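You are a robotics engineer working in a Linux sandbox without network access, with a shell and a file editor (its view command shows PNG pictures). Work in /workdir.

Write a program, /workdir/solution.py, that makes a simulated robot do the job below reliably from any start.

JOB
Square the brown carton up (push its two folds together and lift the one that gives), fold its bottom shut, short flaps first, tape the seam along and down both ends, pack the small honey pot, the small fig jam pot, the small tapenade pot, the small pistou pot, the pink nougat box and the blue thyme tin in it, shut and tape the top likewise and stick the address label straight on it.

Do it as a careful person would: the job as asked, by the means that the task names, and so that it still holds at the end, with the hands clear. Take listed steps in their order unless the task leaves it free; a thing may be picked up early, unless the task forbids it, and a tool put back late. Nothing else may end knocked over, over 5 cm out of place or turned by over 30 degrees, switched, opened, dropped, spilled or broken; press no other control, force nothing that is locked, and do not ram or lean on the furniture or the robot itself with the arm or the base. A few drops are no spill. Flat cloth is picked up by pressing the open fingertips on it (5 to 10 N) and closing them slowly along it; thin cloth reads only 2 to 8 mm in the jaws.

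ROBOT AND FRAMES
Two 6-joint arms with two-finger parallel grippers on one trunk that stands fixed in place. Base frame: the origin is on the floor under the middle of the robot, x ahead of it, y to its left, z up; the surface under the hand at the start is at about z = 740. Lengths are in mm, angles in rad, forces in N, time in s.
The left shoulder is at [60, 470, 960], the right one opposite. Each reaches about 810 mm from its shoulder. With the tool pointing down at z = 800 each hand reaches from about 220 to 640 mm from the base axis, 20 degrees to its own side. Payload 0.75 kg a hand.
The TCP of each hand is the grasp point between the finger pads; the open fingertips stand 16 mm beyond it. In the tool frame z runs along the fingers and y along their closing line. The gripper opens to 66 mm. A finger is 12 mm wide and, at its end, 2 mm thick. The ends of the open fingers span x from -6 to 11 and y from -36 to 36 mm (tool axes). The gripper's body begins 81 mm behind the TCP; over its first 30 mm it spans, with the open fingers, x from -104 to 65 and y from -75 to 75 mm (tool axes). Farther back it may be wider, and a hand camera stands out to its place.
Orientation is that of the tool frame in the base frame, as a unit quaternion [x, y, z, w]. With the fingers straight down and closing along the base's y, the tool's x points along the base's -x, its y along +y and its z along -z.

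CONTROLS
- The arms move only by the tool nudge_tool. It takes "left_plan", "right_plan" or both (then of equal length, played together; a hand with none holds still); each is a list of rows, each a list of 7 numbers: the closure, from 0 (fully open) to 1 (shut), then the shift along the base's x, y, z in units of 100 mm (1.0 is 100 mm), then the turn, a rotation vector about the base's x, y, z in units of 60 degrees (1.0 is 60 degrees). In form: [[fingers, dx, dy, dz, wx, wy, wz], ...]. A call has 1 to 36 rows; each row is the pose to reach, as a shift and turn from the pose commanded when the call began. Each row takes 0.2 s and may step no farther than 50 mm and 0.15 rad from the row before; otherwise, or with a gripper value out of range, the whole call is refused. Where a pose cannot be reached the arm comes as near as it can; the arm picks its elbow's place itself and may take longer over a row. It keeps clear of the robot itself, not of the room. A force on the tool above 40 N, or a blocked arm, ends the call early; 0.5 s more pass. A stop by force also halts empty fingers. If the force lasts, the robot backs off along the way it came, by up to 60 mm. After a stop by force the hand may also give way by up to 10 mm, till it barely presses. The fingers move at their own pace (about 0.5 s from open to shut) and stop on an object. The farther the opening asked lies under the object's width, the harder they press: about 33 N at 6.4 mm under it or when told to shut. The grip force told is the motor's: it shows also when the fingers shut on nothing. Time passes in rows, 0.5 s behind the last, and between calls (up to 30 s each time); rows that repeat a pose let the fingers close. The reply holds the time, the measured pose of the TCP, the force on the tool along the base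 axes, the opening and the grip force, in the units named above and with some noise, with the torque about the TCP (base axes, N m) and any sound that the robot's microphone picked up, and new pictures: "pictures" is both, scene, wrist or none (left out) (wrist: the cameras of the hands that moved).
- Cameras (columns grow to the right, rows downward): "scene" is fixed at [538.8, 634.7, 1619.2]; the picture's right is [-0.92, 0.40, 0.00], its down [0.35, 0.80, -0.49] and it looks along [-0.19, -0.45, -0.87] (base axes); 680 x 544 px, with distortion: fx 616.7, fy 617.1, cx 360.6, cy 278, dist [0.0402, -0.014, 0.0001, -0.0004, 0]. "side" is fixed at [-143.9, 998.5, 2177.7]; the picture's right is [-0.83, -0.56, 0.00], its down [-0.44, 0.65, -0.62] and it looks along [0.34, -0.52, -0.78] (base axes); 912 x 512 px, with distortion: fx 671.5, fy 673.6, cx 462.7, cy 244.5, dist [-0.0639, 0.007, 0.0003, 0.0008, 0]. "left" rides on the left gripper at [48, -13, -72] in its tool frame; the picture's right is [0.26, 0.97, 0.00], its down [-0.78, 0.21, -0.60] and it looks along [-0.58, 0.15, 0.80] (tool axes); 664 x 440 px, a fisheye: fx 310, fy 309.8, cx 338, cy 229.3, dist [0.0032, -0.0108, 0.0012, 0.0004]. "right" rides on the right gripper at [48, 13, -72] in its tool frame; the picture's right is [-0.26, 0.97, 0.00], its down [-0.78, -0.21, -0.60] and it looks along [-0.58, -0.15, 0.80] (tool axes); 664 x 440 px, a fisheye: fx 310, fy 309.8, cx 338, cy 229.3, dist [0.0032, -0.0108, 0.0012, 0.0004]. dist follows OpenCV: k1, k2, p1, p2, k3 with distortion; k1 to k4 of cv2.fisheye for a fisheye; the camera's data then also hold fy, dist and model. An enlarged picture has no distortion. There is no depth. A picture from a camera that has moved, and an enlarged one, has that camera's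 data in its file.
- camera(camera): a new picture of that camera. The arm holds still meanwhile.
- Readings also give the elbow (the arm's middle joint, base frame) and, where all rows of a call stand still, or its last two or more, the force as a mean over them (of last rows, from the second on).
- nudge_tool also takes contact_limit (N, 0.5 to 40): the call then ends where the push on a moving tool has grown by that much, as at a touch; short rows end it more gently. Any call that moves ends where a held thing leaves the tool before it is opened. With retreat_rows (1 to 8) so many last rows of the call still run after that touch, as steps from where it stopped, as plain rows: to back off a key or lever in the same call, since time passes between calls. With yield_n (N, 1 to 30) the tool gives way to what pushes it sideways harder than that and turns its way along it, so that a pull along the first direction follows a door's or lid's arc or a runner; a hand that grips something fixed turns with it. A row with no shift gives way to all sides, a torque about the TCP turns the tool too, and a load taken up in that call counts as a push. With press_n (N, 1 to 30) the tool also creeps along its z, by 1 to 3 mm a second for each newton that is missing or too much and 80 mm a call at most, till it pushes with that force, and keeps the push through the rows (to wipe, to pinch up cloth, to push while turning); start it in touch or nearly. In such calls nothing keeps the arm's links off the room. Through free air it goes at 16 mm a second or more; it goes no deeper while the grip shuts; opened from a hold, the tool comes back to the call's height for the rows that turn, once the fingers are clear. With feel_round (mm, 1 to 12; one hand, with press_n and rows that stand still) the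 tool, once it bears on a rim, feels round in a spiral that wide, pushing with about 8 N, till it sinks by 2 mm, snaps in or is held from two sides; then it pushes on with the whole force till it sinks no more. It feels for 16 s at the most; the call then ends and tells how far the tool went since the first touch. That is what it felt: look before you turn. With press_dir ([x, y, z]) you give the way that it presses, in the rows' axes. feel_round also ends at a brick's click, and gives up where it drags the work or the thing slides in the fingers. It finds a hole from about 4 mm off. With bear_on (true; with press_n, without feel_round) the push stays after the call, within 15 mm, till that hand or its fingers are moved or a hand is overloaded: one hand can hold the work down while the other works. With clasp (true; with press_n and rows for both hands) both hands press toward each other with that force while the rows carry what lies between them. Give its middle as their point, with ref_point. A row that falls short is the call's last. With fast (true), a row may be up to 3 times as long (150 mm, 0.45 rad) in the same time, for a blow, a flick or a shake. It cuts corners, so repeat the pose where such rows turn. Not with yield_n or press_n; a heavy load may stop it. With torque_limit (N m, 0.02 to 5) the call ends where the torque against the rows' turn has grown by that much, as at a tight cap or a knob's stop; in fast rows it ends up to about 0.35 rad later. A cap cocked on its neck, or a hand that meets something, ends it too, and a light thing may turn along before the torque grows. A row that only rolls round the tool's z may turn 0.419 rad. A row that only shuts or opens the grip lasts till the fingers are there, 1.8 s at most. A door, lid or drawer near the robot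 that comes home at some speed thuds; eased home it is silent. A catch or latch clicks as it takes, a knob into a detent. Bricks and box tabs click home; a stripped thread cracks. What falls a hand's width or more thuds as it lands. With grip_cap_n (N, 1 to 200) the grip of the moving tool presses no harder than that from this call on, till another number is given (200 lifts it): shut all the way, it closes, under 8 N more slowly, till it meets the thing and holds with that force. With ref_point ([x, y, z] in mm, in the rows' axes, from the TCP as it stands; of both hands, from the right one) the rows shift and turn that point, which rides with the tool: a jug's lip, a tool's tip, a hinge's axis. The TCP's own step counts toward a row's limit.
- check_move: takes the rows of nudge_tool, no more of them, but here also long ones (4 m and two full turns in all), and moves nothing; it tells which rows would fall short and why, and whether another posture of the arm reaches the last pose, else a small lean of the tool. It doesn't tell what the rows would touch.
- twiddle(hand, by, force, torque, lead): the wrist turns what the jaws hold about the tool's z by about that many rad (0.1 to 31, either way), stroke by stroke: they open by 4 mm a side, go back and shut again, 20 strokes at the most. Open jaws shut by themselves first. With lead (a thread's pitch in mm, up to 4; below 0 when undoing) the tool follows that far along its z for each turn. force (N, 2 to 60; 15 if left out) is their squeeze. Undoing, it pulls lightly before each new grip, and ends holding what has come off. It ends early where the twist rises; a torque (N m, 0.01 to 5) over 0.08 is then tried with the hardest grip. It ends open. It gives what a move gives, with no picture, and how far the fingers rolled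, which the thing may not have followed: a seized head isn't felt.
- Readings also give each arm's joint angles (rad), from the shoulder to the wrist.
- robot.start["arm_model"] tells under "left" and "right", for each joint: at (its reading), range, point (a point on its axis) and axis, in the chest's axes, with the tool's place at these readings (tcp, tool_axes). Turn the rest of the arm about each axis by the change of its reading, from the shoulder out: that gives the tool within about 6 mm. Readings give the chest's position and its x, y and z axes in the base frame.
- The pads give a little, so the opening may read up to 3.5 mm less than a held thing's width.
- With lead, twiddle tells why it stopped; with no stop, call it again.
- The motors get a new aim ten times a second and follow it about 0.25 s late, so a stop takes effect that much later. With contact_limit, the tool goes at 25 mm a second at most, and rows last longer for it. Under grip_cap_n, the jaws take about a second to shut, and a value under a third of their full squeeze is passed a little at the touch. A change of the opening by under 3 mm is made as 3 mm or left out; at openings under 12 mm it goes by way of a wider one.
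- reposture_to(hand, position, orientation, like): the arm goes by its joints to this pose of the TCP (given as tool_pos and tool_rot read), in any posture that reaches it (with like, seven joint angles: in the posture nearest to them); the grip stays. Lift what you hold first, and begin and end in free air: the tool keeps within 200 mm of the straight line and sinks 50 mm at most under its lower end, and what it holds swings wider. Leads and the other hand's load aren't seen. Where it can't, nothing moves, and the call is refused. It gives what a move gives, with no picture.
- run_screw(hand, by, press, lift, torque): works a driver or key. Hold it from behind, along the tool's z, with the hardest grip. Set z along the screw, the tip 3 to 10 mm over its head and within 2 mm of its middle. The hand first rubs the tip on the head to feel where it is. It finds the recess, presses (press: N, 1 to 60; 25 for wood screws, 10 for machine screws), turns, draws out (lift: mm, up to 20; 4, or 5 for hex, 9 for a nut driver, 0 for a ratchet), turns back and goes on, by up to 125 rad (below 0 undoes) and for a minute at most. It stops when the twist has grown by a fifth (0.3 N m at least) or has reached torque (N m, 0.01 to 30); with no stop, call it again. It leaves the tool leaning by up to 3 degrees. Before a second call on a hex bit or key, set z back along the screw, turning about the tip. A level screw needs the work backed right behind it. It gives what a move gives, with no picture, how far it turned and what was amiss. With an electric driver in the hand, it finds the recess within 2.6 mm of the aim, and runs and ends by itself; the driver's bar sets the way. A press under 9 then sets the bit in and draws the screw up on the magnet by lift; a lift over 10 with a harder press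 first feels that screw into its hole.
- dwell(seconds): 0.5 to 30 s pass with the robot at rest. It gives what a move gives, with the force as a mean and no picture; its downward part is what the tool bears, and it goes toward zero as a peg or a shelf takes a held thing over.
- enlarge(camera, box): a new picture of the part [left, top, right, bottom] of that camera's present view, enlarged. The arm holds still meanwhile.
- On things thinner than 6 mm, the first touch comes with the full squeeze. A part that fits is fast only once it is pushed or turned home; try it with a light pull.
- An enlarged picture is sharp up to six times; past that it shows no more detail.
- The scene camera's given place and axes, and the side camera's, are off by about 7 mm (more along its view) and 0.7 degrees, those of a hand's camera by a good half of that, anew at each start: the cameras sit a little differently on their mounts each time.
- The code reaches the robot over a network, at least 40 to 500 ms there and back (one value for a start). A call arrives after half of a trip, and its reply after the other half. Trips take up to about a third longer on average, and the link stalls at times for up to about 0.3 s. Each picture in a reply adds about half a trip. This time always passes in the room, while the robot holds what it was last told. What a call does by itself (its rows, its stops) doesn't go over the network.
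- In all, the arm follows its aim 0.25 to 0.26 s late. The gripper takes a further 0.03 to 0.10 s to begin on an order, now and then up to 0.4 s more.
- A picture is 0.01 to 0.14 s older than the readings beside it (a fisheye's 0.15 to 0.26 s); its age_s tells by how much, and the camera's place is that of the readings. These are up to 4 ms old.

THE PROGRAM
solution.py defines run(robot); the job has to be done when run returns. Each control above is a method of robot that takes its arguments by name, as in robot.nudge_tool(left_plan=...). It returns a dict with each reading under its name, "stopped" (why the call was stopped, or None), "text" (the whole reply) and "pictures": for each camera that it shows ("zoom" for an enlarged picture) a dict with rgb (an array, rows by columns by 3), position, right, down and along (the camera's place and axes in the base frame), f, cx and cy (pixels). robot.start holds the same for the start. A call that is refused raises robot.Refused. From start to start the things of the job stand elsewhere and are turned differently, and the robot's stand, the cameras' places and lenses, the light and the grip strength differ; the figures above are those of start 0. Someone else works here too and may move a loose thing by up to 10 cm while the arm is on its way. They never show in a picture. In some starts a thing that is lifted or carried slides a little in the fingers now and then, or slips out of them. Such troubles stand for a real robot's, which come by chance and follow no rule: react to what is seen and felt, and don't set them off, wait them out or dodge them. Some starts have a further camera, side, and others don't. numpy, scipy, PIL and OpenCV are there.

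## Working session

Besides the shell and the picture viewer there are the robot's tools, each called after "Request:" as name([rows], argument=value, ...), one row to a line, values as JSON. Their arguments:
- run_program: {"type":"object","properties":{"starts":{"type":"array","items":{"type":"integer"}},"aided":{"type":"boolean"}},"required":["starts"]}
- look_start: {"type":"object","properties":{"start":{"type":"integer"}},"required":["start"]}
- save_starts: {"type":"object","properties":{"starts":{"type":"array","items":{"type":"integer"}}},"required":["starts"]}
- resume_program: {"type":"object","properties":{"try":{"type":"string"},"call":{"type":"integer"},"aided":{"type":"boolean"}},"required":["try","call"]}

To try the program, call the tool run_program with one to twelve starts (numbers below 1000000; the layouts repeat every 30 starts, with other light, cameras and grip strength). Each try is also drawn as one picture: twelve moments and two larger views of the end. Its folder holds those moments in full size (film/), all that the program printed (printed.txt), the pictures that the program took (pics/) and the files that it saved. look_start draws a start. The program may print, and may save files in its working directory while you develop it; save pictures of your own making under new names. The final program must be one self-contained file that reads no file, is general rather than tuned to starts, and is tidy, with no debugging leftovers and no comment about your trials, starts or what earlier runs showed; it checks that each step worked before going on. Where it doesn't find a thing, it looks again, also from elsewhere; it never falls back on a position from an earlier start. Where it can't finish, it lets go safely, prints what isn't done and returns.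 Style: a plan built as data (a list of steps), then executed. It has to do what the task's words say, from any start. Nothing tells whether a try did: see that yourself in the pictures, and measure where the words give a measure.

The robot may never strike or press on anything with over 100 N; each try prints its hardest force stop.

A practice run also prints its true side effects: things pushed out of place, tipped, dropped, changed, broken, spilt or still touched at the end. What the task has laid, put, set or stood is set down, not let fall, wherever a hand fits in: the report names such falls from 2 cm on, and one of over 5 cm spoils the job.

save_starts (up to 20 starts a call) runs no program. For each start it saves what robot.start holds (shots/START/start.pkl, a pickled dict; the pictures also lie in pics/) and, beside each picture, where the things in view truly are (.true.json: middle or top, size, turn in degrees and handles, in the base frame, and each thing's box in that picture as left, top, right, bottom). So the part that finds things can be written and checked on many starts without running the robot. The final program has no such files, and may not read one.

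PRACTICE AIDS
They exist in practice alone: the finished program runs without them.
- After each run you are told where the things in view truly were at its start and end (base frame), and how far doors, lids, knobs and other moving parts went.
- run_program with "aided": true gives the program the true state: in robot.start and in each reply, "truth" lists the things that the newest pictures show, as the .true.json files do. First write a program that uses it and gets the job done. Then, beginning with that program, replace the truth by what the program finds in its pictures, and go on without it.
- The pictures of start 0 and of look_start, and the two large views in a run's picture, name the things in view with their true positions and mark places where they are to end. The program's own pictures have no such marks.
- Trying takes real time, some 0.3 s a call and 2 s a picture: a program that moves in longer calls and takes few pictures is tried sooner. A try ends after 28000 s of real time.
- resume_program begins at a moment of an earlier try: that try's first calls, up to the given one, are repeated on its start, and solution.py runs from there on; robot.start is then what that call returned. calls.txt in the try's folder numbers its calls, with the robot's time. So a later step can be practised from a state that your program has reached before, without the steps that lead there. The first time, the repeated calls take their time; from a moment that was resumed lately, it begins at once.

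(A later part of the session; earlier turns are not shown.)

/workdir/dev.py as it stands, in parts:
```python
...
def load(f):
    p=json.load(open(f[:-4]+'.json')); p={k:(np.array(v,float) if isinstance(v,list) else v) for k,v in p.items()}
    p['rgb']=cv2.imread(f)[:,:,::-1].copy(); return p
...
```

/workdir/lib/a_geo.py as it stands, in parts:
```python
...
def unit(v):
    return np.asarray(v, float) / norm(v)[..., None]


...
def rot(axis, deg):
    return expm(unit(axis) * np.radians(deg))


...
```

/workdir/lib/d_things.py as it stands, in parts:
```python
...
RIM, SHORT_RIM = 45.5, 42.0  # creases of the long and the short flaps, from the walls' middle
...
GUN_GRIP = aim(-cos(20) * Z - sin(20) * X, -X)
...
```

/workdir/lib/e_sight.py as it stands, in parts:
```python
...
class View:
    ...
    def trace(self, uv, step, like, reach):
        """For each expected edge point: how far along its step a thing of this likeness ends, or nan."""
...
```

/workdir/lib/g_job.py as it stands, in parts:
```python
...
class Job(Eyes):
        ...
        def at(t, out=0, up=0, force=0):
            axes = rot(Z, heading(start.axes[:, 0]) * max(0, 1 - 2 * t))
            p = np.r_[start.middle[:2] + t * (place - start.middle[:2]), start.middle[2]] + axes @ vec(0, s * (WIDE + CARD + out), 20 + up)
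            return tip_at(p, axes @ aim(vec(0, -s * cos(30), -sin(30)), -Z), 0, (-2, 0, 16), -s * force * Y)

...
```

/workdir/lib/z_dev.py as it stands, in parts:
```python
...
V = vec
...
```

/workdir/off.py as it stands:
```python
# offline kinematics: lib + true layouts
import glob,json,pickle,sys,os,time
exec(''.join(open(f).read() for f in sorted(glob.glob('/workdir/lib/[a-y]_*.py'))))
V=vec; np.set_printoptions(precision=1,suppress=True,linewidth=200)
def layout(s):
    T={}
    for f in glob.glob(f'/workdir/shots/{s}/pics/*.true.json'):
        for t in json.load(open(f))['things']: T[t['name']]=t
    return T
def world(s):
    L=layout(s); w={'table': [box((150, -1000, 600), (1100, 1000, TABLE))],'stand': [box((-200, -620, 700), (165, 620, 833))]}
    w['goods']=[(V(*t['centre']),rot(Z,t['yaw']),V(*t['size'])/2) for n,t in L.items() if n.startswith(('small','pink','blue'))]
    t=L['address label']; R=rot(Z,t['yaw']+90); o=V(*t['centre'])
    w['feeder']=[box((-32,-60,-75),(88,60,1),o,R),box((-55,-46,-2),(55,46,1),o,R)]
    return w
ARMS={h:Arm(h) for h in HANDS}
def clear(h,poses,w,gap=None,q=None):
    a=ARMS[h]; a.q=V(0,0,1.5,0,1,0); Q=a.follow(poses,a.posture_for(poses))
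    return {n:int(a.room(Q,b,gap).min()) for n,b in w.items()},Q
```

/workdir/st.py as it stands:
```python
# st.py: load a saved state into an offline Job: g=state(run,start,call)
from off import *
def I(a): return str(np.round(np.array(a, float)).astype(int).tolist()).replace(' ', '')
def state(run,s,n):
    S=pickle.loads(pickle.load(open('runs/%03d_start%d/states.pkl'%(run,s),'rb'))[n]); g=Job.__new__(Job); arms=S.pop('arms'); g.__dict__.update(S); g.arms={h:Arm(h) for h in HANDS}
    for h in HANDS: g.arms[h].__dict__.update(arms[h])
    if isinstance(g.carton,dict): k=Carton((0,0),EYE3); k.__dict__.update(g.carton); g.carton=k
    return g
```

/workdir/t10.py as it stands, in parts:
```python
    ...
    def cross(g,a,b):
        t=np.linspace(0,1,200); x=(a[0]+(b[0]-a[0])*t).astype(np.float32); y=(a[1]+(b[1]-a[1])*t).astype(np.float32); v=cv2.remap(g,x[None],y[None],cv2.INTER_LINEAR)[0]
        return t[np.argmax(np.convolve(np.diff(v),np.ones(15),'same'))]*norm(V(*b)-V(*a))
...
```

Request:
run_program(starts=[11,20,24,2,1,5], aided=true)

```text
start 11: the program ran to its end; ended at 1270 s after 564 calls; force stops 0; side effects: none; picture: runs/073_start11/film.png
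truly, at the start (base frame, mm): brown carton middle [445.0, 127.0, 742.0], turned -85.0 degrees; small honey pot middle [465.0, 363.0, 769.0], turned 133.0 degrees; brown carton inside top [406.0, 124.0, 838.0], turned -85.0 degrees; small fig jam pot middle [406.0, 427.0, 769.0], turned 133.0 degrees; small tapenade pot middle [525.0, 418.0, 769.0], turned 133.0 degrees; small pistou pot middle [466.0, 483.0, 769.0], turned 133.0 degrees; pink nougat box middle [586.0, 474.0, 762.0], turned 133.0 degrees; blue thyme tin middle [526.0, 539.0, 765.0], turned 133.0 degrees; address label middle [552.0, -251.0, 815.0], turned -88.0 degrees; brown carton left bottom flap middle [355.0, 130.0, 749.0], turned to 0.0 degrees (shut 90.0, open 0.0); brown carton front bottom flap middle [352.0, 120.0, 742.0], turned to 0.0 degrees (shut 90.0, open 0.0); brown carton back bottom flap middle [368.0, -70.0, 752.0], turned to 0.0 degrees (shut 90.0, open 0.0); brown carton left wall middle [445.0, 138.0, 749.0], turned to 2.0 degrees (shut 90.0, open 0.0); brown carton back wall middle [461.0, -62.0, 752.0], turned to 178.0 degrees (shut 90.0, open 0.0); brown carton left top flap middle [534.0, 145.0, 749.0], turned to 0.0 degrees (shut 90.0, open 0.0); brown carton front top flap middle [539.0, 135.0, 742.0], turned to 0.0 degrees (shut 90.0, open 0.0)
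truly, at the end (base frame, mm): brown carton middle [394.0, 70.0, 787.0], turned 0.0 degrees; small honey pot middle [465.0, -63.0, 768.0], turned 31.0 degrees; brown carton inside top [395.0, -27.0, 748.0], turned 0.0 degrees; small fig jam pot middle [466.0, 6.0, 768.0], turned 134.0 degrees; small tapenade pot middle [405.0, -68.0, 768.0], turned -2.0 degrees; small pistou pot middle [408.0, 8.0, 768.0], turned 133.0 degrees; pink nougat box middle [334.0, -60.0, 761.0], turned -90.0 degrees; blue thyme tin middle [338.0, 0.0, 764.0], turned 91.0 degrees; address label middle [402.0, 10.0, 835.0], turned -95.0 degrees; red tape gun middle [472.0, -394.0, 769.0], turned 0.0 degrees; brown carton back wall middle [400.0, -124.0, 787.0], turned to 91.5 degrees (shut 90.0, open 0.0); brown carton back top flap middle [399.0, -76.0, 833.0], turned to 90.1 degrees (shut 90.0, open 0.0); preserves board middle [495.0, 451.0, 744.0], turned 133.0 degrees; label feeder middle [580.0, -250.0, 777.0], turned -88.0 degrees; brown carton left top flap middle [338.0, -26.0, 829.0], turned to 89.8 degrees (shut 90.0, open 0.0); brown carton front top flap middle [394.0, 22.0, 833.0], turned to 90.1 degrees (shut 90.0, open 0.0)
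truly, parts that move: brown carton left bottom flap turns from 90 (shut) to 0 (open) degrees: 0 at the start, 0 to 124 on the way, 89.8 at the end; brown carton front bottom flap turns from 90 (shut) to 0 (open) degrees: 0 at the start, -1.9 to 90.4 on the way, 90 at the end; brown carton back bottom flap turns from 90 (shut) to 0 (open) degrees: 0 at the start, -0.1 to 90.3 on the way, 90 at the end; brown carton left wall turns from 90 (shut) to 0 (open) degrees: 2 at the start, 2 to 135 on the way, 88.5 at the end; brown carton back wall turns from 90 (shut) to 0 (open) degrees: 178 at the start, 45 to 178 on the way, 91.5 at the end; brown carton left top flap turns from 90 (shut) to 0 (open) degrees: 0 at the start, 0 to 106.3 on the way, 89.8 at the end; brown carton front top flap turns from 90 (shut) to 0 (open) degrees: 0 at the start, 0 to 90.3 on the way, 90.1 at the end; brown carton back top flap turns from 90 (shut) to 0 (open) degrees: 0 at the start, -0.5 to 90.3 on the way, 90.1 at the end
0#0 1#56 2#71 3#86 4#106 5#121 6#135 7#148 8#181 9#194 10#228 11#233 12#233 13#248 (carton unseen #262) 14#265 15#276 16#296 (fig jam pot unseen #304) Could not pack the fig jam pot: the fig jam pot is not where it was.
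(carton unseen #311) 17#334 18#354 19#374 20#395 21#416 22#430 23#442 24#473 25#486 26#519 27#524 (label unseen #541) (label err [0,1,5] #544) label [-5,2,4] label [4,-2,-4] 28#559 [end] #564 1270s

start 20: the program ran to its end; ended at 1134 s after 553 calls; force stops 0; side effects: none; picture: runs/073_start20/film.png
truly, at the start (base frame, mm): brown carton middle [397.0, 91.0, 742.0], turned -82.0 degrees; small honey pot middle [548.0, 367.0, 769.0], turned -95.0 degrees; brown carton inside top [358.0, 86.0, 838.0], turned -82.0 degrees; small fig jam pot middle [541.0, 279.0, 769.0], turned -95.0 degrees; small tapenade pot middle [467.0, 374.0, 769.0], turned -95.0 degrees; small pistou pot middle [459.0, 286.0, 769.0], turned -95.0 degrees; pink nougat box middle [385.0, 381.0, 762.0], turned -95.0 degrees; blue thyme tin middle [378.0, 293.0, 765.0], turned -95.0 degrees; address label middle [519.0, -304.0, 815.0], turned -85.0 degrees; brown carton back bottom flap middle [329.0, -109.0, 752.0], turned to 0.0 degrees (shut 90.0, open 0.0); brown carton back wall middle [422.0, -97.0, 752.0], turned to 178.0 degrees (shut 90.0, open 0.0); brown carton left bottom flap middle [307.0, 89.0, 749.0], turned to 0.0 degrees (shut 90.0, open 0.0); brown carton front bottom flap middle [304.0, 79.0, 742.0], turned to 0.0 degrees (shut 90.0, open 0.0); brown carton left wall middle [396.0, 101.0, 749.0], turned to 2.0 degrees (shut 90.0, open 0.0); brown carton back top flap middle [515.0, -85.0, 752.0], turned to 0.0 degrees (shut 90.0, open 0.0); preserves board middle [463.0, 330.0, 744.0], turned -95.0 degrees
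truly, at the end (base frame, mm): brown carton middle [402.0, 71.0, 787.0], turned 0.0 degrees; small honey pot middle [477.0, -61.0, 768.0], turned -134.0 degrees; brown carton inside top [402.0, -26.0, 748.0], turned 0.0 degrees; small fig jam pot middle [471.0, 7.0, 768.0], turned -55.0 degrees; small tapenade pot middle [414.0, -68.0, 768.0], turned -107.0 degrees; small pistou pot middle [413.0, 10.0, 768.0], turned -34.0 degrees; pink nougat box middle [342.0, -55.0, 761.0], turned -90.0 degrees; blue thyme tin middle [345.0, 2.0, 764.0], turned -90.0 degrees; address label middle [411.0, 7.0, 835.0], turned -94.0 degrees; preserves board middle [463.0, 330.0, 744.0], turned -95.0 degrees; red tape gun middle [451.0, -448.0, 769.0], turned 1.0 degrees; label feeder middle [547.0, -301.0, 777.0], turned -85.0 degrees; brown carton back wall middle [408.0, -123.0, 787.0], turned to 92.0 degrees (shut 90.0, open 0.0); brown carton back top flap middle [408.0, -75.0, 833.0], turned to 90.1 degrees (shut 90.0, open 0.0); brown carton left top flap middle [346.0, -24.0, 829.0], turned to 89.9 degrees (shut 90.0, open 0.0); brown carton front top flap middle [402.0, 23.0, 833.0], turned to 90.1 degrees (shut 90.0, open 0.0)
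truly, parts that move: brown carton back bottom flap turns from 90 (shut) to 0 (open) degrees: 0 at the start, 0 to 90.3 on the way, 90 at the end; brown carton back wall turns from 90 (shut) to 0 (open) degrees: 178 at the start, 45 to 178 on the way, 92 at the end; brown carton left bottom flap turns from 90 (shut) to 0 (open) degrees: 0 at the start, 0 to 124.8 on the way, 89.8 at the end; brown carton front bottom flap turns from 90 (shut) to 0 (open) degrees: 0 at the start, -2.3 to 90.3 on the way, 90 at the end; brown carton left wall turns from 90 (shut) to 0 (open) degrees: 2 at the start, 2 to 135 on the way, 88 at the end; brown carton back top flap turns from 90 (shut) to 0 (open) degrees: 0 at the start, -0.4 to 90.3 on the way, 90.1 at the end; brown carton left top flap turns from 90 (shut) to 0 (open) degrees: 0 at the start, 0 to 106.1 on the way, 89.9 at the end; brown carton right bottom flap turns from 90 (shut) to 0 (open) degrees: -0 at the start, -0 to 122 on the way, 89.8 at the end
0#0 1#56 2#68 3#83 4#103 5#118 6#131 7#144 8#178 9#191 10#225 11#230 12#230 (carton unseen #244) (carton unseen #247) (carton unseen #251) (carton unseen #254) 13#257 14#272 15#283 16#303 17#323 18#343 19#363 20#384 21#405 22#419 23#430 24#461 25#474 26#508 27#513 (label unseen #530) (label err [0,1,4] #533) label [-6,2,4] label [6,-5,-3] 28#548 [end] #553 1134s

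start 24: the program ran to its end; ended at 1214 s after 553 calls; force stops 0; side effects: none; picture: runs/073_start24/film.png
truly, at the start (base frame, mm): brown carton middle [403.0, 68.0, 742.0], turned -86.0 degrees; small honey pot middle [315.0, 296.0, 769.0], turned 104.0 degrees; brown carton inside top [364.0, 65.0, 838.0], turned -86.0 degrees; small fig jam pot middle [294.0, 381.0, 769.0], turned 104.0 degrees; small tapenade pot middle [395.0, 315.0, 769.0], turned 104.0 degrees; small pistou pot middle [374.0, 401.0, 769.0], turned 104.0 degrees; pink nougat box middle [474.0, 335.0, 762.0], turned 104.0 degrees; blue thyme tin middle [454.0, 420.0, 765.0], turned 104.0 degrees; address label middle [451.0, -292.0, 815.0], turned -103.0 degrees; brown carton left bottom flap middle [313.0, 72.0, 749.0], turned to 0.0 degrees (shut 90.0, open 0.0); brown carton front bottom flap middle [309.0, 61.0, 742.0], turned to 0.0 degrees (shut 90.0, open 0.0); brown carton left wall middle [402.0, 78.0, 749.0], turned to 2.0 degrees (shut 90.0, open 0.0); brown carton back bottom flap middle [323.0, -128.0, 752.0], turned to 0.0 degrees (shut 90.0, open 0.0); brown carton back wall middle [417.0, -121.0, 752.0], turned to 178.0 degrees (shut 90.0, open 0.0); brown carton right bottom flap middle [328.0, -138.0, 745.0], turned to -0.0 degrees (shut 90.0, open 0.0); brown carton right wall middle [418.0, -131.0, 745.0], turned to 2.0 degrees (shut 90.0, open 0.0)
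truly, at the end (base frame, mm): brown carton middle [402.0, 60.0, 787.0], turned -1.0 degrees; small honey pot middle [472.0, -73.0, 768.0], turned 22.0 degrees; small fig jam pot middle [471.0, -6.0, 768.0], turned 78.0 degrees; small tapenade pot middle [407.0, -73.0, 768.0], turned -5.0 degrees; small pistou pot middle [416.0, 1.0, 768.0], turned 104.0 degrees; pink nougat box middle [338.0, -66.0, 761.0], turned -92.0 degrees; blue thyme tin middle [342.0, -8.0, 764.0], turned 87.0 degrees; address label middle [412.0, -2.0, 835.0], turned -94.0 degrees; preserves board middle [384.0, 358.0, 744.0], turned 104.0 degrees; label feeder middle [478.0, -298.0, 777.0], turned -103.0 degrees; red tape gun middle [435.0, -446.0, 769.0], turned 1.0 degrees; brown carton back wall middle [405.0, -133.0, 787.0], turned to 92.0 degrees (shut 90.0, open 0.0); brown carton back top flap middle [405.0, -85.0, 833.0], turned to 90.1 degrees (shut 90.0, open 0.0); brown carton left top flap middle [344.0, -34.0, 829.0], turned to 89.9 degrees (shut 90.0, open 0.0); brown carton front top flap middle [401.0, 12.0, 833.0], turned to 90.2 degrees (shut 90.0, open 0.0); brown carton right top flap middle [462.0, -39.0, 829.0], turned to 89.9 degrees (shut 90.0, open 0.0)
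truly, parts that move: brown carton left bottom flap turns from 90 (shut) to 0 (open) degrees: 0 at the start, 0 to 123.3 on the way, 89.8 at the end; brown carton front bottom flap turns from 90 (shut) to 0 (open) degrees: 0 at the start, -1.3 to 90.4 on the way, 90 at the end; brown carton left wall turns from 90 (shut) to 0 (open) degrees: 2 at the start, 2 to 135 on the way, 88 at the end; brown carton back bottom flap turns from 90 (shut) to 0 (open) degrees: 0 at the start, -0.1 to 90.3 on the way, 90 at the end; brown carton back wall turns from 90 (shut) to 0 (open) degrees: 178 at the start, 45 to 178 on the way, 92 at the end; brown carton right bottom flap turns from 90 (shut) to 0 (open) degrees: -0 at the start, -0 to 123.8 on the way, 89.8 at the end; brown carton right wall turns from 90 (shut) to 0 (open) degrees: 2 at the start, 2 to 135 on the way, 88 at the end; brown carton back top flap turns from 90 (shut) to 0 (open) degrees: 0 at the start, -0.8 to 90.3 on the way, 90.1 at the end
0#0 1#56 2#65 3#80 4#100 5#115 6#129 7#142 8#176 9#189 10#223 11#228 12#228 (carton unseen #242) 13#245 14#260 15#271 16#292 (fig jam pot unseen #300) Could not pack the fig jam pot: the fig jam pot is not where it was.
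17#327 18#347 19#367 20#388 21#409 22#423 23#435 24#466 25#479 26#512 27#517 (label err [-2,0,3] #534) label [-7,3,4] label [7,-3,-3] 28#549 [end] #553 1214s

start 2: the program ran to its end; ended at 1214 s after 586 calls; force stops 0; side effects: none; picture: runs/073_start2/film.png
truly, at the start (base frame, mm): brown carton middle [457.0, 126.0, 742.0], turned -86.0 degrees; small honey pot middle [547.0, 310.0, 769.0], turned 156.0 degrees; brown carton inside top [417.0, 123.0, 838.0], turned -86.0 degrees; small fig jam pot middle [467.0, 345.0, 769.0], turned 156.0 degrees; small tapenade pot middle [580.0, 385.0, 769.0], turned 156.0 degrees; small pistou pot middle [500.0, 420.0, 769.0], turned 156.0 degrees; pink nougat box middle [613.0, 460.0, 762.0], turned 156.0 degrees; blue thyme tin middle [532.0, 495.0, 765.0], turned 156.0 degrees; address label middle [564.0, -255.0, 815.0], turned -95.0 degrees; brown carton back bottom flap middle [376.0, -70.0, 752.0], turned to 0.0 degrees (shut 90.0, open 0.0); brown carton back wall middle [470.0, -64.0, 752.0], turned to 178.0 degrees (shut 90.0, open 0.0); brown carton left bottom flap middle [366.0, 130.0, 749.0], turned to 0.0 degrees (shut 90.0, open 0.0); brown carton front bottom flap middle [363.0, 119.0, 742.0], turned to 0.0 degrees (shut 90.0, open 0.0); brown carton left wall middle [456.0, 136.0, 749.0], turned to 2.0 degrees (shut 90.0, open 0.0); preserves board middle [540.0, 403.0, 744.0], turned 156.0 degrees; brown carton back top flap middle [563.0, -57.0, 752.0], turned to 0.0 degrees (shut 90.0, open 0.0)
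truly, at the end (base frame, mm): brown carton middle [531.0, 12.0, 787.0], turned 21.0 degrees; small honey pot middle [646.0, -84.0, 768.0], turned 137.0 degrees; brown carton inside top [566.0, -78.0, 748.0], turned 21.0 degrees; small fig jam pot middle [621.0, -23.0, 768.0], turned 176.0 degrees; small tapenade pot middle [595.0, -110.0, 768.0], turned 39.0 degrees; small pistou pot middle [566.0, -37.0, 768.0], turned 177.0 degrees; pink nougat box middle [521.0, -127.0, 761.0], turned 108.0 degrees; blue thyme tin middle [500.0, -72.0, 764.0], turned 111.0 degrees; address label middle [564.0, -255.0, 815.0], turned -95.0 degrees; red tape gun middle [506.0, -402.0, 769.0], turned 0.0 degrees; preserves board middle [540.0, 403.0, 744.0], turned 156.0 degrees; brown carton left wall middle [469.0, -115.0, 787.0], turned to 88.0 degrees (shut 90.0, open 0.0); brown carton left top flap middle [514.0, -96.0, 830.0], turned to 89.0 degrees (shut 90.0, open 0.0); label feeder middle [592.0, -257.0, 777.0], turned -95.0 degrees; brown carton back top flap middle [593.0, -130.0, 862.0], turned to 53.2 degrees (shut 90.0, open 0.0); brown carton back wall middle [607.0, -166.0, 787.0], turned to 92.0 degrees (shut 90.0, open 0.0)
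truly, parts that move: brown carton back bottom flap turns from 90 (shut) to 0 (open) degrees: 0 at the start, 0 to 90.3 on the way, 90 at the end; brown carton back wall turns from 90 (shut) to 0 (open) degrees: 178 at the start, 45 to 178 on the way, 92 at the end; brown carton left bottom flap turns from 90 (shut) to 0 (open) degrees: 0 at the start, 0 to 126.3 on the way, 89.8 at the end; brown carton front bottom flap turns from 90 (shut) to 0 (open) degrees: 0 at the start, -1.9 to 90.3 on the way, 90 at the end; brown carton left wall turns from 90 (shut) to 0 (open) degrees: 2 at the start, 2 to 135 on the way, 88 at the end; brown carton back top flap turns from 90 (shut) to 0 (open) degrees: 0 at the start, -0.7 to 90.3 on the way, 53.2 at the end; brown carton left top flap turns from 90 (shut) to 0 (open) degrees: 0 at the start, 0 to 105.1 on the way, 89 at the end; brown carton right bottom flap turns from 90 (shut) to 0 (open) degrees: -0 at the start, -0 to 121.9 on the way, 89.8 at the end
0#0 1#56 2#65 3#80 4#100 5#116 6#129 7#142 8#176 9#189 (far unseen #223) (far unseen #227) 10#230 11#235 12#235 13#249 (carton err [-5,2,0,1,0,1,0,2] res 1 #264) 14#264 15#275 (honey pot unseen #283) Could not pack the honey pot: the honey pot is not where it was.
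16#310 17#330 18#350 19#370 20#391 #403 STOPPED Could not pack the thyme tin: a move was stopped: stopped in row 5 (left hand): the held thing left the tool; the commanded pose is now the measured one.
21#434 22#448 23#460 24#491 25#504 (carton unseen #528) (carton unseen #531) (carton unseen #535) (carton off [175,-43,20,-1,0,0,0,0]) (carton err [1,1,0,1,0,1,0,37] res 0 #538) (seam unseen #541) (seam unseen #544) (seam unseen #547) (seam unseen #550) (seam unseen #553) Could not tape the top: the tape (seam) is not to be seen.
(carton err [-1,-1,0,2,1,1,40,37] res 1 #560) Could not tape the top: the left hand cannot reach [598. -84. 936.].
(carton err [-1,0,0,2,1,1,40,37] res 1 #567) Could not tape the top: the left hand cannot reach [598. -84. 936.].
(carton err [-1,-1,0,2,1,1,40,37] res 1 #574) Could not tape the top: the left hand cannot reach [598. -84. 936.].
GAVE UP 25 574

start 1: the program ran to its end; ended at 780 s after 399 calls; force stops 0; side effects: none; picture: runs/073_start1/film.png
truly, at the start (base frame, mm): brown carton middle [405.0, 110.0, 742.0], turned -94.0 degrees; small honey pot middle [563.0, 401.0, 769.0], turned -116.0 degrees; brown carton inside top [365.0, 113.0, 838.0], turned -94.0 degrees; small fig jam pot middle [525.0, 321.0, 769.0], turned -116.0 degrees; small tapenade pot middle [489.0, 436.0, 769.0], turned -116.0 degrees; small pistou pot middle [451.0, 357.0, 769.0], turned -116.0 degrees; pink nougat box middle [416.0, 472.0, 762.0], turned -116.0 degrees; blue thyme tin middle [377.0, 393.0, 765.0], turned -116.0 degrees; address label middle [487.0, -258.0, 815.0], turned -93.0 degrees; brown carton back wall middle [391.0, -79.0, 752.0], turned to 178.0 degrees (shut 90.0, open 0.0); brown carton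 back bottom flap middle [297.0, -72.0, 752.0], turned to 0.0 degrees (shut 90.0, open 0.0); brown carton right wall middle [390.0, -89.0, 745.0], turned to 2.0 degrees (shut 90.0, open 0.0); brown carton right bottom flap middle [300.0, -83.0, 745.0], turned to -0.0 degrees (shut 90.0, open 0.0); brown carton left wall middle [405.0, 121.0, 749.0], turned to 2.0 degrees (shut 90.0, open 0.0); brown carton left bottom flap middle [316.0, 127.0, 749.0], turned to 0.0 degrees (shut 90.0, open 0.0); brown carton front bottom flap middle [311.0, 117.0, 742.0], turned to 0.0 degrees (shut 90.0, open 0.0)
truly, at the end (base frame, mm): brown carton middle [282.0, 81.0, 881.0], turned -178.0 degrees; small honey pot middle [563.0, 401.0, 769.0], turned -116.0 degrees; brown carton inside top [285.0, -16.0, 921.0], turned -178.0 degrees; small fig jam pot middle [525.0, 321.0, 769.0], turned -116.0 degrees; small tapenade pot middle [489.0, 436.0, 769.0], turned -116.0 degrees; small pistou pot middle [451.0, 357.0, 769.0], turned -116.0 degrees; pink nougat box middle [416.0, 472.0, 762.0], turned -116.0 degrees; blue thyme tin middle [377.0, 393.0, 765.0], turned -116.0 degrees; address label middle [487.0, -258.0, 815.0], turned -93.0 degrees; brown carton back wall middle [283.0, -113.0, 881.0], turned to 91.8 degrees (shut 90.0, open 0.0); label feeder middle [515.0, -259.0, 777.0], turned -93.0 degrees; preserves board middle [470.0, 397.0, 744.0], turned -116.0 degrees; brown carton back bottom flap middle [281.0, -65.0, 927.0], turned to 90.1 degrees (shut 90.0, open 0.0); red tape gun middle [494.0, -395.0, 769.0], turned 2.0 degrees; brown carton back top flap middle [283.0, -114.0, 788.0], turned to -1.0 degrees (shut 90.0, open 0.0); brown carton front bottom flap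 middle [284.0, 32.0, 927.0], turned to 90.1 degrees (shut 90.0, open 0.0)
truly, parts that move: brown carton back wall turns from 90 (shut) to 0 (open) degrees: 178 at the start, 45 to 178 on the way, 91.8 at the end; brown carton back bottom flap turns from 90 (shut) to 0 (open) degrees: 0 at the start, -0.1 to 90.3 on the way, 90.1 at the end; brown carton right wall turns from 90 (shut) to 0 (open) degrees: 2 at the start, 2 to 135 on the way, 88.2 at the end; brown carton right bottom flap turns from 90 (shut) to 0 (open) degrees: -0 at the start, -0 to 121.8 on the way, 89.9 at the end; brown carton left wall turns from 90 (shut) to 0 (open) degrees: 2 at the start, 2 to 135 on the way, 88.2 at the end; brown carton left bottom flap turns from 90 (shut) to 0 (open) degrees: 0 at the start, 0 to 124.8 on the way, 89.9 at the end; brown carton front bottom flap turns from 90 (shut) to 0 (open) degrees: 0 at the start, -2.1 to 90.3 on the way, 90.1 at the end; brown carton back top flap turns from 90 (shut) to 0 (open) degrees: 0 at the start, -1 to 0.2 on the way, -1 at the end
0#0 1#56 2#65 3#80 4#100 5#116 6#130 7#143 8#177 9#190 (carton off [-103,10,-7,1,0,0,0,0]) (seam unseen #216) (seam unseen #219) (seam unseen #223) (seam unseen #226) (seam unseen #229) Could not tape the bottom: the tape (seam) is not to be seen.
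(seam unseen #266) (seam unseen #269) (seam unseen #272) (seam unseen #275) (seam unseen #278) Could not tape the bottom: the tape (seam) is not to be seen.
(carton unseen #312) (seam unseen #318) (seam unseen #321) (seam unseen #324) (seam unseen #327) (seam unseen #330) Could not tape the bottom: the tape (seam) is not to be seen.
(carton unseen #337) (carton unseen #369) (seam unseen #375) (seam unseen #378) (seam unseen #381) (seam unseen #384) (seam unseen #387) Could not tape the bottom: the tape (seam) is not to be seen.
GAVE UP 9 387

start 5: the program ran to its end; ended at 1151 s after 603 calls; force stops 0; side effects: none; picture: runs/073_start5/film.png
truly, at the start (base frame, mm): brown carton middle [437.0, 124.0, 742.0], turned -67.0 degrees; small honey pot middle [541.0, 444.0, 769.0], turned -106.0 degrees; brown carton inside top [401.0, 108.0, 838.0], turned -67.0 degrees; small fig jam pot middle [517.0, 359.0, 769.0], turned -106.0 degrees; small tapenade pot middle [462.0, 466.0, 769.0], turned -106.0 degrees; small pistou pot middle [438.0, 381.0, 769.0], turned -106.0 degrees; pink nougat box middle [383.0, 488.0, 762.0], turned -106.0 degrees; blue thyme tin middle [359.0, 404.0, 765.0], turned -106.0 degrees; address label middle [542.0, -265.0, 815.0], turned -90.0 degrees; brown carton left bottom flap middle [351.0, 98.0, 749.0], turned to 0.0 degrees (shut 90.0, open 0.0); brown carton front bottom flap middle [351.0, 87.0, 742.0], turned to 0.0 degrees (shut 90.0, open 0.0); brown carton back bottom flap middle [426.0, -88.0, 752.0], turned to 0.0 degrees (shut 90.0, open 0.0); brown carton left wall middle [433.0, 133.0, 749.0], turned to 2.0 degrees (shut 90.0, open 0.0); brown carton right bottom flap middle [433.0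, -95.0, 745.0], turned to -0.0 degrees (shut 90.0, open 0.0); preserves board middle [450.0, 424.0, 744.0], turned -106.0 degrees; brown carton back wall middle [512.0, -51.0, 752.0], turned to 178.0 degrees (shut 90.0, open 0.0)
truly, at the end (base frame, mm): brown carton middle [397.0, 66.0, 787.0], turned 0.0 degrees; small honey pot middle [462.0, -73.0, 768.0], turned 71.0 degrees; brown carton inside top [397.0, -30.0, 748.0], turned 0.0 degrees; small fig jam pot middle [469.0, 0.0, 768.0], turned 132.0 degrees; small tapenade pot middle [412.0, -75.0, 768.0], turned -110.0 degrees; small pistou pot middle [408.0, 3.0, 768.0], turned -86.0 degrees; pink nougat box middle [337.0, -67.0, 761.0], turned -101.0 degrees; blue thyme tin middle [341.0, -4.0, 764.0], turned -90.0 degrees; address label middle [411.0, 4.0, 835.0], turned -92.0 degrees; preserves board middle [450.0, 424.0, 744.0], turned -106.0 degrees; brown carton back wall middle [402.0, -127.0, 787.0], turned to 91.6 degrees (shut 90.0, open 0.0); red tape gun middle [512.0, -404.0, 769.0], turned 3.0 degrees; brown carton back top flap middle [402.0, -79.0, 833.0], turned to 90.1 degrees (shut 90.0, open 0.0); label feeder middle [570.0, -265.0, 777.0], turned -90.0 degrees; brown carton left top flap middle [341.0, -29.0, 829.0], turned to 89.9 degrees (shut 90.0, open 0.0); brown carton front top flap middle [397.0, 18.0, 833.0], turned to 90.2 degrees (shut 90.0, open 0.0)
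truly, parts that move: brown carton left bottom flap turns from 90 (shut) to 0 (open) degrees: 0 at the start, 0 to 125.7 on the way, 89.8 at the end; brown carton front bottom flap turns from 90 (shut) to 0 (open) degrees: 0 at the start, -1.6 to 90.2 on the way, 90 at the end; brown carton back bottom flap turns from 90 (shut) to 0 (open) degrees: 0 at the start, 0 to 90.3 on the way, 90 at the end; brown carton left wall turns from 90 (shut) to 0 (open) degrees: 2 at the start, 2 to 135 on the way, 88.4 at the end; brown carton right bottom flap turns from 90 (shut) to 0 (open) degrees: -0 at the start, -0.1 to 123.6 on the way, 89.8 at the end; brown carton back wall turns from 90 (shut) to 0 (open) degrees: 178 at the start, 45 to 178 on the way, 91.6 at the end; brown carton back top flap turns from 90 (shut) to 0 (open) degrees: 0 at the start, -0.9 to 90.3 on the way, 90.1 at the end; brown carton left top flap turns from 90 (shut) to 0 (open) degrees: 0 at the start, 0 to 106.3 on the way, 89.9 at the end
0#0 1#56 2#65 3#80 4#100 5#115 6#129 7#142 8#176 9#189 10#223 11#228 12#228 13#242 14#257 15#268 16#288 (fig jam pot unseen #296) Could not pack the fig jam pot: the fig jam pot is not where it was.
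17#323 18#343 19#363 20#384 21#405 22#419 23#430 24#461 25#474 (near unseen #504) (near unseen #507) (near unseen #511) (near unseen #514) (near unseen #518) Could not tape the top: the tape (near) is not to be seen.
26#562 27#567 (label err [-7,0,3] #584) label [-13,1,3] label [12,-3,-3] 28#599 [end] #603 1151s
```

```bash
cd /workdir; cat t25.py; cat tr.py; python3 t25.py 73 1 9 25 | cut -c1-220; python3 t25.py 73 2 25 25 | cut -c1-220
```

```text
# t25.py RUN starts steps : roller trace in tape
from st import *
run=int(sys.argv[1])
for s in map(int,sys.argv[2].split(',')):
  T=pickle.load(open(f'runs/{run:03d}_start{s}/trace.pkl','rb')); S=pickle.load(open(f'runs/{run:03d}_start{s}/states.pkl','rb'))
  for step in map(int,sys.argv[3].split(',')):
    n0=[n for n in S if pickle.loads(S[n])['step']==step]
    if not n0: continue
    g=state(run,s,n0[0]); c=g.carton; pt=lambda p: rot(Z,g.gauge[2])@V(*p)+V(*g.gauge[:2],0); print(s,step,I(c.middle),round(heading(c.axes[:,0]))); a=g.arms['right']; k0=None
    for t in [t for t in T if t['step']==step and t['name']=='nudge_tool'][1:int(sys.argv[4]) if len(sys.argv)>4 else 16]:
        k=t['truth'].get('red tape gun'); p,R=t['pose']['right']; G=R@GUN_GRIP.T; out=''; w=t['truth'].get('brown carton')
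        if w: k0=pt(w['centre']) if k0 is None else k0; out+=' ctn'+I(pt(w['centre'])-k0)
        if k:
            h=pt(k['handles'][0]); d=unit(pt(k['centre'])-h); w=unit(G[:,2]-d*(G[:,2]@d)); u=rot(w,-10.36)@d; r=h+234.5*u-33.5*np.cross(w,u)
            out+=' true'+I((r-c.at(0,0,RIM+14))@c.axes)+' pitch %.0f'%np.degrees(np.arctan2(-u[2],u[0]))+' twist %.0f'%np.degrees(np.arctan2((G.T@u)[1],(G.T@u)[0]))+' slid %.0f'%((G.T@(h-p))[0]+36.5)
        print(' ',t['n'],'rlag',I(t.get('rlag',t['lag']['right'])),'T %.2f'%(V(*t['torque']['right'])@G[:,2]) if 'torque' in t else '','gap %.1f'%t['gap']['right'],'q3 %.0f'%np.degrees(a.joints(p,R)[0][2]),I(t['force']['right']),out,*[e[7:] for e in t['extra'] if 'heard' in e])
# tr.py RUN START first last : per-call trace
from off import *
def I(a): return str(np.round(np.array(a, float)).astype(int).tolist()).replace(' ', '')
def trace(run,s): return pickle.load(open('runs/%03d_start%d/trace.pkl'%(run,s),'rb'))
def show(run,s,a,b,extra=None):
    for c in trace(run,s):
        if a<=c['n']<=b and c['name']=='nudge_tool':
            T=c['truth']; k=T.get('brown carton',{}); w=[T[n]['now'] for n in('brown carton left wall','brown carton right wall') if n in T]+[180-T[n]['now'] for n in('brown carton back wall',) if n in T]
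            fl=' '.join(sorted(n.split()[3][0].upper()+n.split()[2][0]+'=%.0f'%t['now'] for n,t in T.items() if 'flap' in n and abs(t['now'])>1.5))
            print(c['n'],*[I(c['lag'][h]) for h in HANDS],I(k.get('centre',[])),k.get('yaw'),k.get('tilt'),'w%.0f'%w[0] if w else '',fl,*[e[:40] for e in c['extra']],extra(c) if extra else '')
if __name__=='__main__':
    for s in sys.argv[2].split(','): print('start',s); show(int(sys.argv[1]),int(s),int(sys.argv[3]),int(sys.argv[4]))
1 9 [396,-39,882] 1
  192 rlag [-2,-1,-2] T 0.11 gap 21.6 q3 53 [-15,-8,-3]  ctn[0,0,0] true[127,2,-53] pitch 92 twist 0 slid -2
  193 rlag [-6,-7,4] T 1.57 gap 25.6 q3 63 [20,6,-8]  ctn[0,0,0] true[119,-3,-54] pitch 93 twist 15 slid 3 rip
  194 rlag [-4,-8,6] T 1.22 gap 26.0 q3 66 [22,7,-7]  ctn[0,0,0] true[119,-5,-54] pitch 92 twist 16 slid 4
  195 rlag [-6,-9,3] T 1.30 gap 26.4 q3 63 [10,1,-11]  ctn[0,0,0] true[119,-5,-17] pitch 92 twist 17 slid 4 rip
  196 rlag [-1,0,-3] T -0.10 gap 21.6 q3 56 [18,9,-4]  ctn[0,1,0] true[98,2,12] pitch 99 twist 1 slid 4 rip
  197 rlag [12,-4,-17] T -0.05 gap 21.6 q3 57 [-8,-5,-3]  ctn[0,0,0] true[118,0,-19] pitch 95 twist 1 slid 3
  198 rlag [13,-7,-23] T 0.30 gap 21.6 q3 59 [6,2,-2]  ctn[0,0,0] true[117,-4,-36] pitch 95 twist 0 slid 3
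  199 rlag [21,-14,-25] T 0.79 gap 24.0 q3 73 [18,6,-6]  ctn[0,-1,0] true[117,-7,-46] pitch 87 twist 10 slid 7 rip
  200 rlag [1,-1,-23] T 0.13 gap 21.6 q3 73 [11,6,-7]  ctn[-58,1,0] true[64,13,-40] pitch 97 twist 1 slid 8
  201 rlag [31,-16,-20] T 1.34 gap 28.4 q3 111 [16,4,-8]  ctn[-89,9,0] true[18,0,-46] pitch 74 twist 22 slid 14
  202 rlag [0,1,2] T -0.42 gap 21.6 q3 132 [6,7,-8]  ctn[-89,9,0] true[-84,30,1] pitch 36 twist 0 slid 9 snap
  203 rlag [6,6,17] T 0.73 gap 22.0 q3 137 [0,0,6]  ctn[-89,9,0] true[-98,26,1] pitch 30 twist 4 slid 10
  204 rlag [16,-5,7] T -0.58 gap 21.6 q3 136 [-1,1,-10]  ctn[-89,9,0] true[-62,20,13] pitch 21 twist 0 slid 11
  205 rlag [18,-7,8] T -0.31 gap 21.6 q3 134 [-5,-4,-2]  ctn[-89,9,0] true[-48,17,13] pitch 21 twist 0 slid 11
  206 rlag [22,-5,23] T 0.55 gap 21.6 q3 136 [1,0,4]  ctn[-89,9,0] true[-43,19,2] pitch 17 twist 1 slid 10
  207 rlag [27,5,28] T 0.96 gap 23.2 q3 127 [-5,-4,6]  ctn[-89,9,0] true[-14,32,2] pitch 35 twist 8 slid 12
  208 rlag [2,-1,-1] T -0.33 gap 21.6 q3 121 [1,1,-9]  ctn[-89,9,0] true[-35,29,69] pitch 42 twist 1 slid 10
  209 rlag [2,-1,0] T -0.36 gap 21.6 q3 121 [2,1,-9]  ctn[-89,9,0] true[-35,29,70] pitch 42 twist 0 slid 10
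  210 rlag [0,2,1] T -0.42 gap 21.6 q3 102 [-8,3,-2]  ctn[-89,9,0] true[173,-377,-94] pitch 37 twist 0 slid 10
  230 rlag [2,1,1] T -0.45 gap 21.6 q3 102 [-3,1,-3]  ctn[-89,9,0] true[174,-378,-95] pitch 37 twist -0 slid 10
  231 rlag [2,1,1] T -0.40 gap 21.6 q3 102 [-2,1,-2]  ctn[-89,9,0] true[175,-378,-94] pitch 36 twist 0 slid 10
  232 rlag [2,0,2] T -0.43 gap 21.6 q3 102 [-3,2,-2]  ctn[-89,9,0] true[178,-378,-92] pitch 35 twist 0 slid 11
  233 rlag [2,0,2] T -0.44 gap 21.6 q3 102 [-2,2,-1]  ctn[-89,9,0] true[178,-378,-92] pitch 35 twist 0 slid 11
  238 rlag [2,0,2] T -0.43 gap 21.6 q3 102 [-2,1,-3]  ctn[-89,9,0] true[178,-377,-92] pitch 35 twist 0 slid 11
2 25 [398,-30,787] 1
  506 rlag [-2,0,-3] T 0.10 gap 21.6 q3 51 [-16,-8,1]  ctn[0,0,0] true[127,3,-59] pitch 92 twist -0 slid 3
  507 rlag [-7,-5,5] T 1.29 gap 26.7 q3 62 [19,6,-10]  ctn[0,0,0] true[123,7,-59] pitch 92 twist 17 slid 8 rip
  508 rlag [-6,-7,7] T 0.99 gap 27.5 q3 65 [15,4,-8]  ctn[0,0,0] true[125,7,-59] pitch 90 twist 19 slid 9
  509 rlag [-9,-5,5] T 1.26 gap 27.7 q3 65 [15,6,-10]  ctn[0,0,0] true[124,7,-21] pitch 89 twist 20 slid 9
  510 rlag [-1,1,-2] T -0.12 gap 21.8 q3 59 [17,9,-9]  ctn[0,0,0] true[94,15,7] pitch 100 twist -0 slid 11
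  511 rlag [6,3,3] T -0.72 gap 22.7 q3 58 [-9,-4,7]  ctn[0,0,0] true[93,20,1] pitch 100 twist -5 slid 11
  512 rlag [7,2,0] T -0.53 gap 22.7 q3 58 [5,2,-1]  ctn[0,0,0] true[93,20,1] pitch 100 twist -5 slid 11
  513 rlag [11,-2,0] T -0.18 gap 22.3 q3 72 [13,5,0]  ctn[0,0,0] true[62,13,2] pitch 100 twist -3 slid 10
  514 rlag [4,3,0] T -0.36 gap 22.3 q3 72 [8,4,0]  ctn[0,0,0] true[55,16,2] pitch 100 twist -3 slid 10
  515 rlag [5,-1,-1] T -0.51 gap 22.3 q3 111 [7,3,1]  ctn[0,0,0] true[-99,20,1] pitch 101 twist -3 slid 10 snap
  516 rlag [-1,3,3] T -0.53 gap 21.8 q3 133 [4,6,-11]  ctn[0,0,0] true[-99,22,5] pitch 42 twist -2 slid 10
  517 rlag [1,2,2] T -0.33 gap 21.8 q3 138 [-1,-5,0]  ctn[0,0,0] true[-126,9,-21] pitch 42 twist -1 slid 10
  518 rlag [4,2,6] T -1.19 gap 26.5 q3 136 [-5,0,-12]  ctn[0,0,0] true[-124,28,-28] pitch 43 twist -17 slid 15
  519 rlag [2,3,7] T -0.92 gap 26.7 q3 136 [-10,-5,0]  ctn[0,0,0] true[-124,28,-28] pitch 43 twist -18 slid 15
  520 rlag [3,2,7] T -1.04 gap 26.7 q3 135 [-8,-5,1]  ctn[0,0,0] true[-125,26,-62] pitch 44 twist -18 slid 15
  521 rlag [8,4,8] T -0.48 gap 26.9 q3 129 [-8,-6,2]  ctn[0,0,0] true[-133,32,-56] pitch 66 twist -18 slid 15
  522 rlag [-1,2,1] T -0.25 gap 25.6 q3 128 [-1,-1,-10]  ctn[0,0,0] true[-122,26,33] pitch 62 twist -15 slid 14
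  523 rlag [-1,3,3] T -0.26 gap 25.6 q3 128 [-1,1,-10]  ctn[0,0,0] true[-118,26,36] pitch 61 twist -14 slid 15
  524 rlag [309,-377,-39] T -0.41 gap 25.2 q3 86 [-10,3,-2]  ctn[139,-50,0] true[199,-343,-25] pitch 51 twist -14 slid 20
  525 rlag [1,1,0] T -0.45 gap 25.2 q3 85 [-9,4,-2]  ctn[139,-50,0] true[197,-373,-41] pitch 51 twist -15 slid 20
  554 rlag [2,0,-1] T -0.36 gap 25.2 q3 85 [-1,-1,-4]  ctn[139,-50,0] true[197,-372,-42] pitch 51 twist -15 slid 20
  555 rlag [2,0,-1] T -0.33 gap 25.2 q3 85 [-1,0,-4]  ctn[139,-50,0] true[199,-372,-42] pitch 51 twist -14 slid 21
  556 rlag [2,1,1] T -0.38 gap 25.2 q3 85 [-10,3,-1]  ctn[139,-50,0] true[201,-372,-41] pitch 50 twist -14 slid 20
  557 rlag [1,3,1] T -0.21 gap 25.2 q3 79 [-10,4,-3]  ctn[139,-50,0] true[206,-408,-41] pitch 50 twist -14 slid 20
```

```bash
cd /workdir && cat > t51.py <<'E'
# t51.py RUN starts : compact in-hand drift of the gun during tape
from st import *
run=int(sys.argv[1])
for s in map(int,sys.argv[2].split(',')):
  T=pickle.load(open(f'runs/{run:03d}_start{s}/trace.pkl','rb')); S=pickle.load(open(f'runs/{run:03d}_start{s}/states.pkl','rb'))
  for step in (9,25):
    n0=[n for n in S if pickle.loads(S[n])['step']==step]
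    if not n0: continue
    g=state(run,s,n0[0]); c=g.carton; pt=lambda p: rot(Z,g.gauge[2])@V(*p)+V(*g.gauge[:2],0); rows=[]; snaps=[]
    for i,t in enumerate([t for t in T if t['step']==step and t['name']=='nudge_tool'][1:18]):
        k=t['truth'].get('red tape gun'); p,R=t['pose']['right']; G=R@GUN_GRIP.T
        if any('snap' in e for e in t['extra']): snaps.append(i)
        if not k: rows.append([np.nan]*8); continue
        h=pt(k['handles'][0]); d=unit(pt(k['centre'])-h); w=unit(G[:,2]-d*(G[:,2]@d)); u=rot(w,-10.36)@d; r=h+234.5*u-33.5*np.cross(w,u)
        e=G.T@(h-p); uu=G.T@u
        rows.append([*((r-c.at(0,0,RIM+14))@c.axes),np.degrees(np.arctan2(uu[1],uu[0])),e[0]+36.5,e[2]-5,np.degrees(np.arcsin(uu[2])),t['gap']['right']])
    rows=np.nan_to_num(np.array(rows),nan=-999); print(s,step,'grasp %.0f'%[t for t in T if t['step']==step][0]['grasp']['right'],'snaps',snaps)
    for name,j in (('x',0),('y',1),('z',2),('twist',3),('slid',4),('w',5),('nod',6)):
        if len(sys.argv)<4 or name in sys.argv[3].split(','): print('  %-5s'%name,' '.join('%4d'%round(v) for v in rows[:16,j]))
E
python3 t51.py 73 11,20,24,2,5,1 y,twist,slid,w,nod
```

```text
11 9 grasp 28 snaps [15]
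  y       -2   -5   -8   -7    4    7    7    0    4    3    5   -4    8    8   13   13
  twist    0   14   16   16    1   -3   -4    0   -1   -1   -1   -1  -15  -15  -16  -17
  slid     2    7    7    7   10    8    8    8    7    7    7    7   10   11   11   11
  w        0    1    0    0    0    0    0    0    0   -1   -3   -3   -3   -2   -2   -2
  nod      0   -1    0    0   -2   -2   -3   -3   -2   -2   -2   -2   -5   -5   -6   -6
11 25 grasp 28 snaps [14, 15]
  y       -6   -6   -7   -5    6    8    8    3    5    3    5   -5    6    9    9   12
  twist    0   15   16   17    0   -4   -4   -4   -3   -4   -2   -2  -16  -16  -17  -17
  slid     2    7    7    7    9    9    8    9    8    7    8    8   11   12   12   12
  w        1    2    2    2    0    1    0    0    1   -1   -2   -2   -2   -1   -1   -1
  nod      0   -2   -2   -2   -3   -3   -3   -3   -3   -2   -2   -3   -6   -6   -6   -6
20 9 grasp 26 snaps [15]
  y       -4   -6   -7   -8    7    7    7    0    4    3    6   -7    5    8    9   11
  twist    0   16   17   17    1   -3   -3   -1   -1   -1   -1   -1  -14  -15  -15  -15
  slid     0    5    6    5    7    6    6    6    6    6    6    5    9    9   10    9
  w       -1    0    0    0   -1   -2   -2   -1   -2   -3   -4   -4   -4   -3   -4   -3
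  nod      1    0   -1   -1   -3   -2   -2   -3   -2   -2   -2   -2   -5   -6   -5   -6
20 25 grasp 27 snaps [15]
  y       -2    0    0   -1    9    9    9    7    7    5    8    1   10   12   12   15
  twist   -1   16   17   18    1   -3   -2   -2   -2   -2   -1   -2  -14  -15  -16  -16
  slid     0    4    5    5    7    6    6    6    6    6    6    6    9    9    9   10
  w       -1    0    0    0   -1   -1   -1   -1   -1   -2   -3   -3   -3   -3   -3   -2
  nod      0   -2   -2   -2   -4   -3   -3   -3   -3   -3   -2   -3   -5   -6   -6   -6
24 9 grasp 30 snaps [15]
  y        0   -5   -4   -5    7    7    6    2    5    6    4   -6    4    7    8   13
  twist    0   14   15   16    1   -2   -2    0   -1    0    0    0  -13  -15  -14  -15
  slid     1    4    4    5    7    7    7    6    6    5    7    7   10   10   10   10
  w       -4   -4   -4   -4   -4   -4   -4   -4   -5   -3   -3   -3   -2   -1   -1   -1
  nod      0    0    0    0   -2   -2   -2   -2   -2   -2   -2   -2   -5   -6   -5   -6
24 25 grasp 30 snaps [15]
  y       -1   -1   -3   -2   10   12   13   11    9    8   10    0    8    8   10    8
  twist    0   15   16   18    1   -4   -4   -4   -4   -4   -1   -1  -15  -15  -16  -15
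  slid     3    6    7    7    9    9    8    8    9    8   10    9   13   13   14   13
  w       -2   -2   -1   -1   -2   -2   -2   -1   -2   -1    0    0    1    0    1    0
  nod      0   -1   -1   -1   -4   -3   -4   -4   -4   -3   -4   -4   -6   -6   -6   -6
2 9 grasp 24 snaps [15]
  y        0   -2   -3   -1    5    8    8    1    1    4    5   -6   15   18   18   20
  twist    0   16   18   18    1   -3   -3   -3   -3   -2   -1   -1  -16  -17  -17  -18
  slid    -2    4    5    5    7    6    6    6    6    5    6    5   11   10   11   10
  w        1    0    1    1   -1    0    0   -1    0    0   -1    0    1    1    2    2
  nod      0   -1   -2   -2   -2   -3   -3   -2   -2   -2   -2   -2   -8   -8   -8   -9
2 25 grasp 24 snaps [9]
  y        3    7    7    7   15   20   20   13   16   20   22    9   28   28   26   32
  twist    0   17   19   20    0   -5   -5   -3   -3   -3   -2   -1  -17  -18  -18  -18
  slid     3    8    9    9   11   11   11   10   10   10   10   10   15   15   15   15
  w        1    2    3    2    1    1    1    2    1    2    1    1    3    2    2    3
  nod     -2   -4   -4   -3   -6   -6   -7   -6   -5   -8   -7   -7  -12  -11  -11  -12
5 9 grasp 33 snaps [15]
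  y       12    7    3    5   12   11   12    3    6    4    8   -3    4    6    7    7
  twist    0   15   17   17    1   -2   -3   -1   -1    0   -1    0  -12  -12  -13  -14
  slid     3    6    7    7    9    8    8    8    8    7    8    9   11   10   11   11
  w        0    0    0    0   -1   -1   -1   -2   -1   -2   -2   -2   -2   -1   -2   -1
  nod     -3   -4   -3   -3   -4   -3   -4   -3   -3   -3   -3   -3   -3   -4   -4   -5
5 25 grasp 32 snaps [13]
  y        0   -2   -5   -5    0    1    1    0   -2   -2    1  -10  -15  -14  -12   -8
  twist    0   15   17   17    1   -1   -1    0    0   -1    0   -1   -3   -3    0    3
  slid     0    5    5    5    2    2    2    2    2    2    3    3    3    3    3    2
  w        0    0    0   -1    0    0    0    0    0    0    0    0    0    0    0   -1
  nod      0   -1   -1    0   -2   -1   -1   -2   -1   -2   -1   -1   -2   -2   -2    0
1 9 grasp 32 snaps [10]
  y        2   -3   -5   -5    2    0   -4   -7   13    0   30   26   20   17   19   32
  twist    0   15   16   17    1    1    0   10    1   22    0    4    0    0    1    8
  slid    -2    3    4    4    4    3    3    7    8   14    9   10   11   11   10   12
  w        0    0    0    0    0    0    0    1    1    2    3    2    3    2    2    3
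  nod     -1   -1   -1   -1   -2   -3   -2   -4   -6   -8  -10  -10  -12  -11  -11  -13
```

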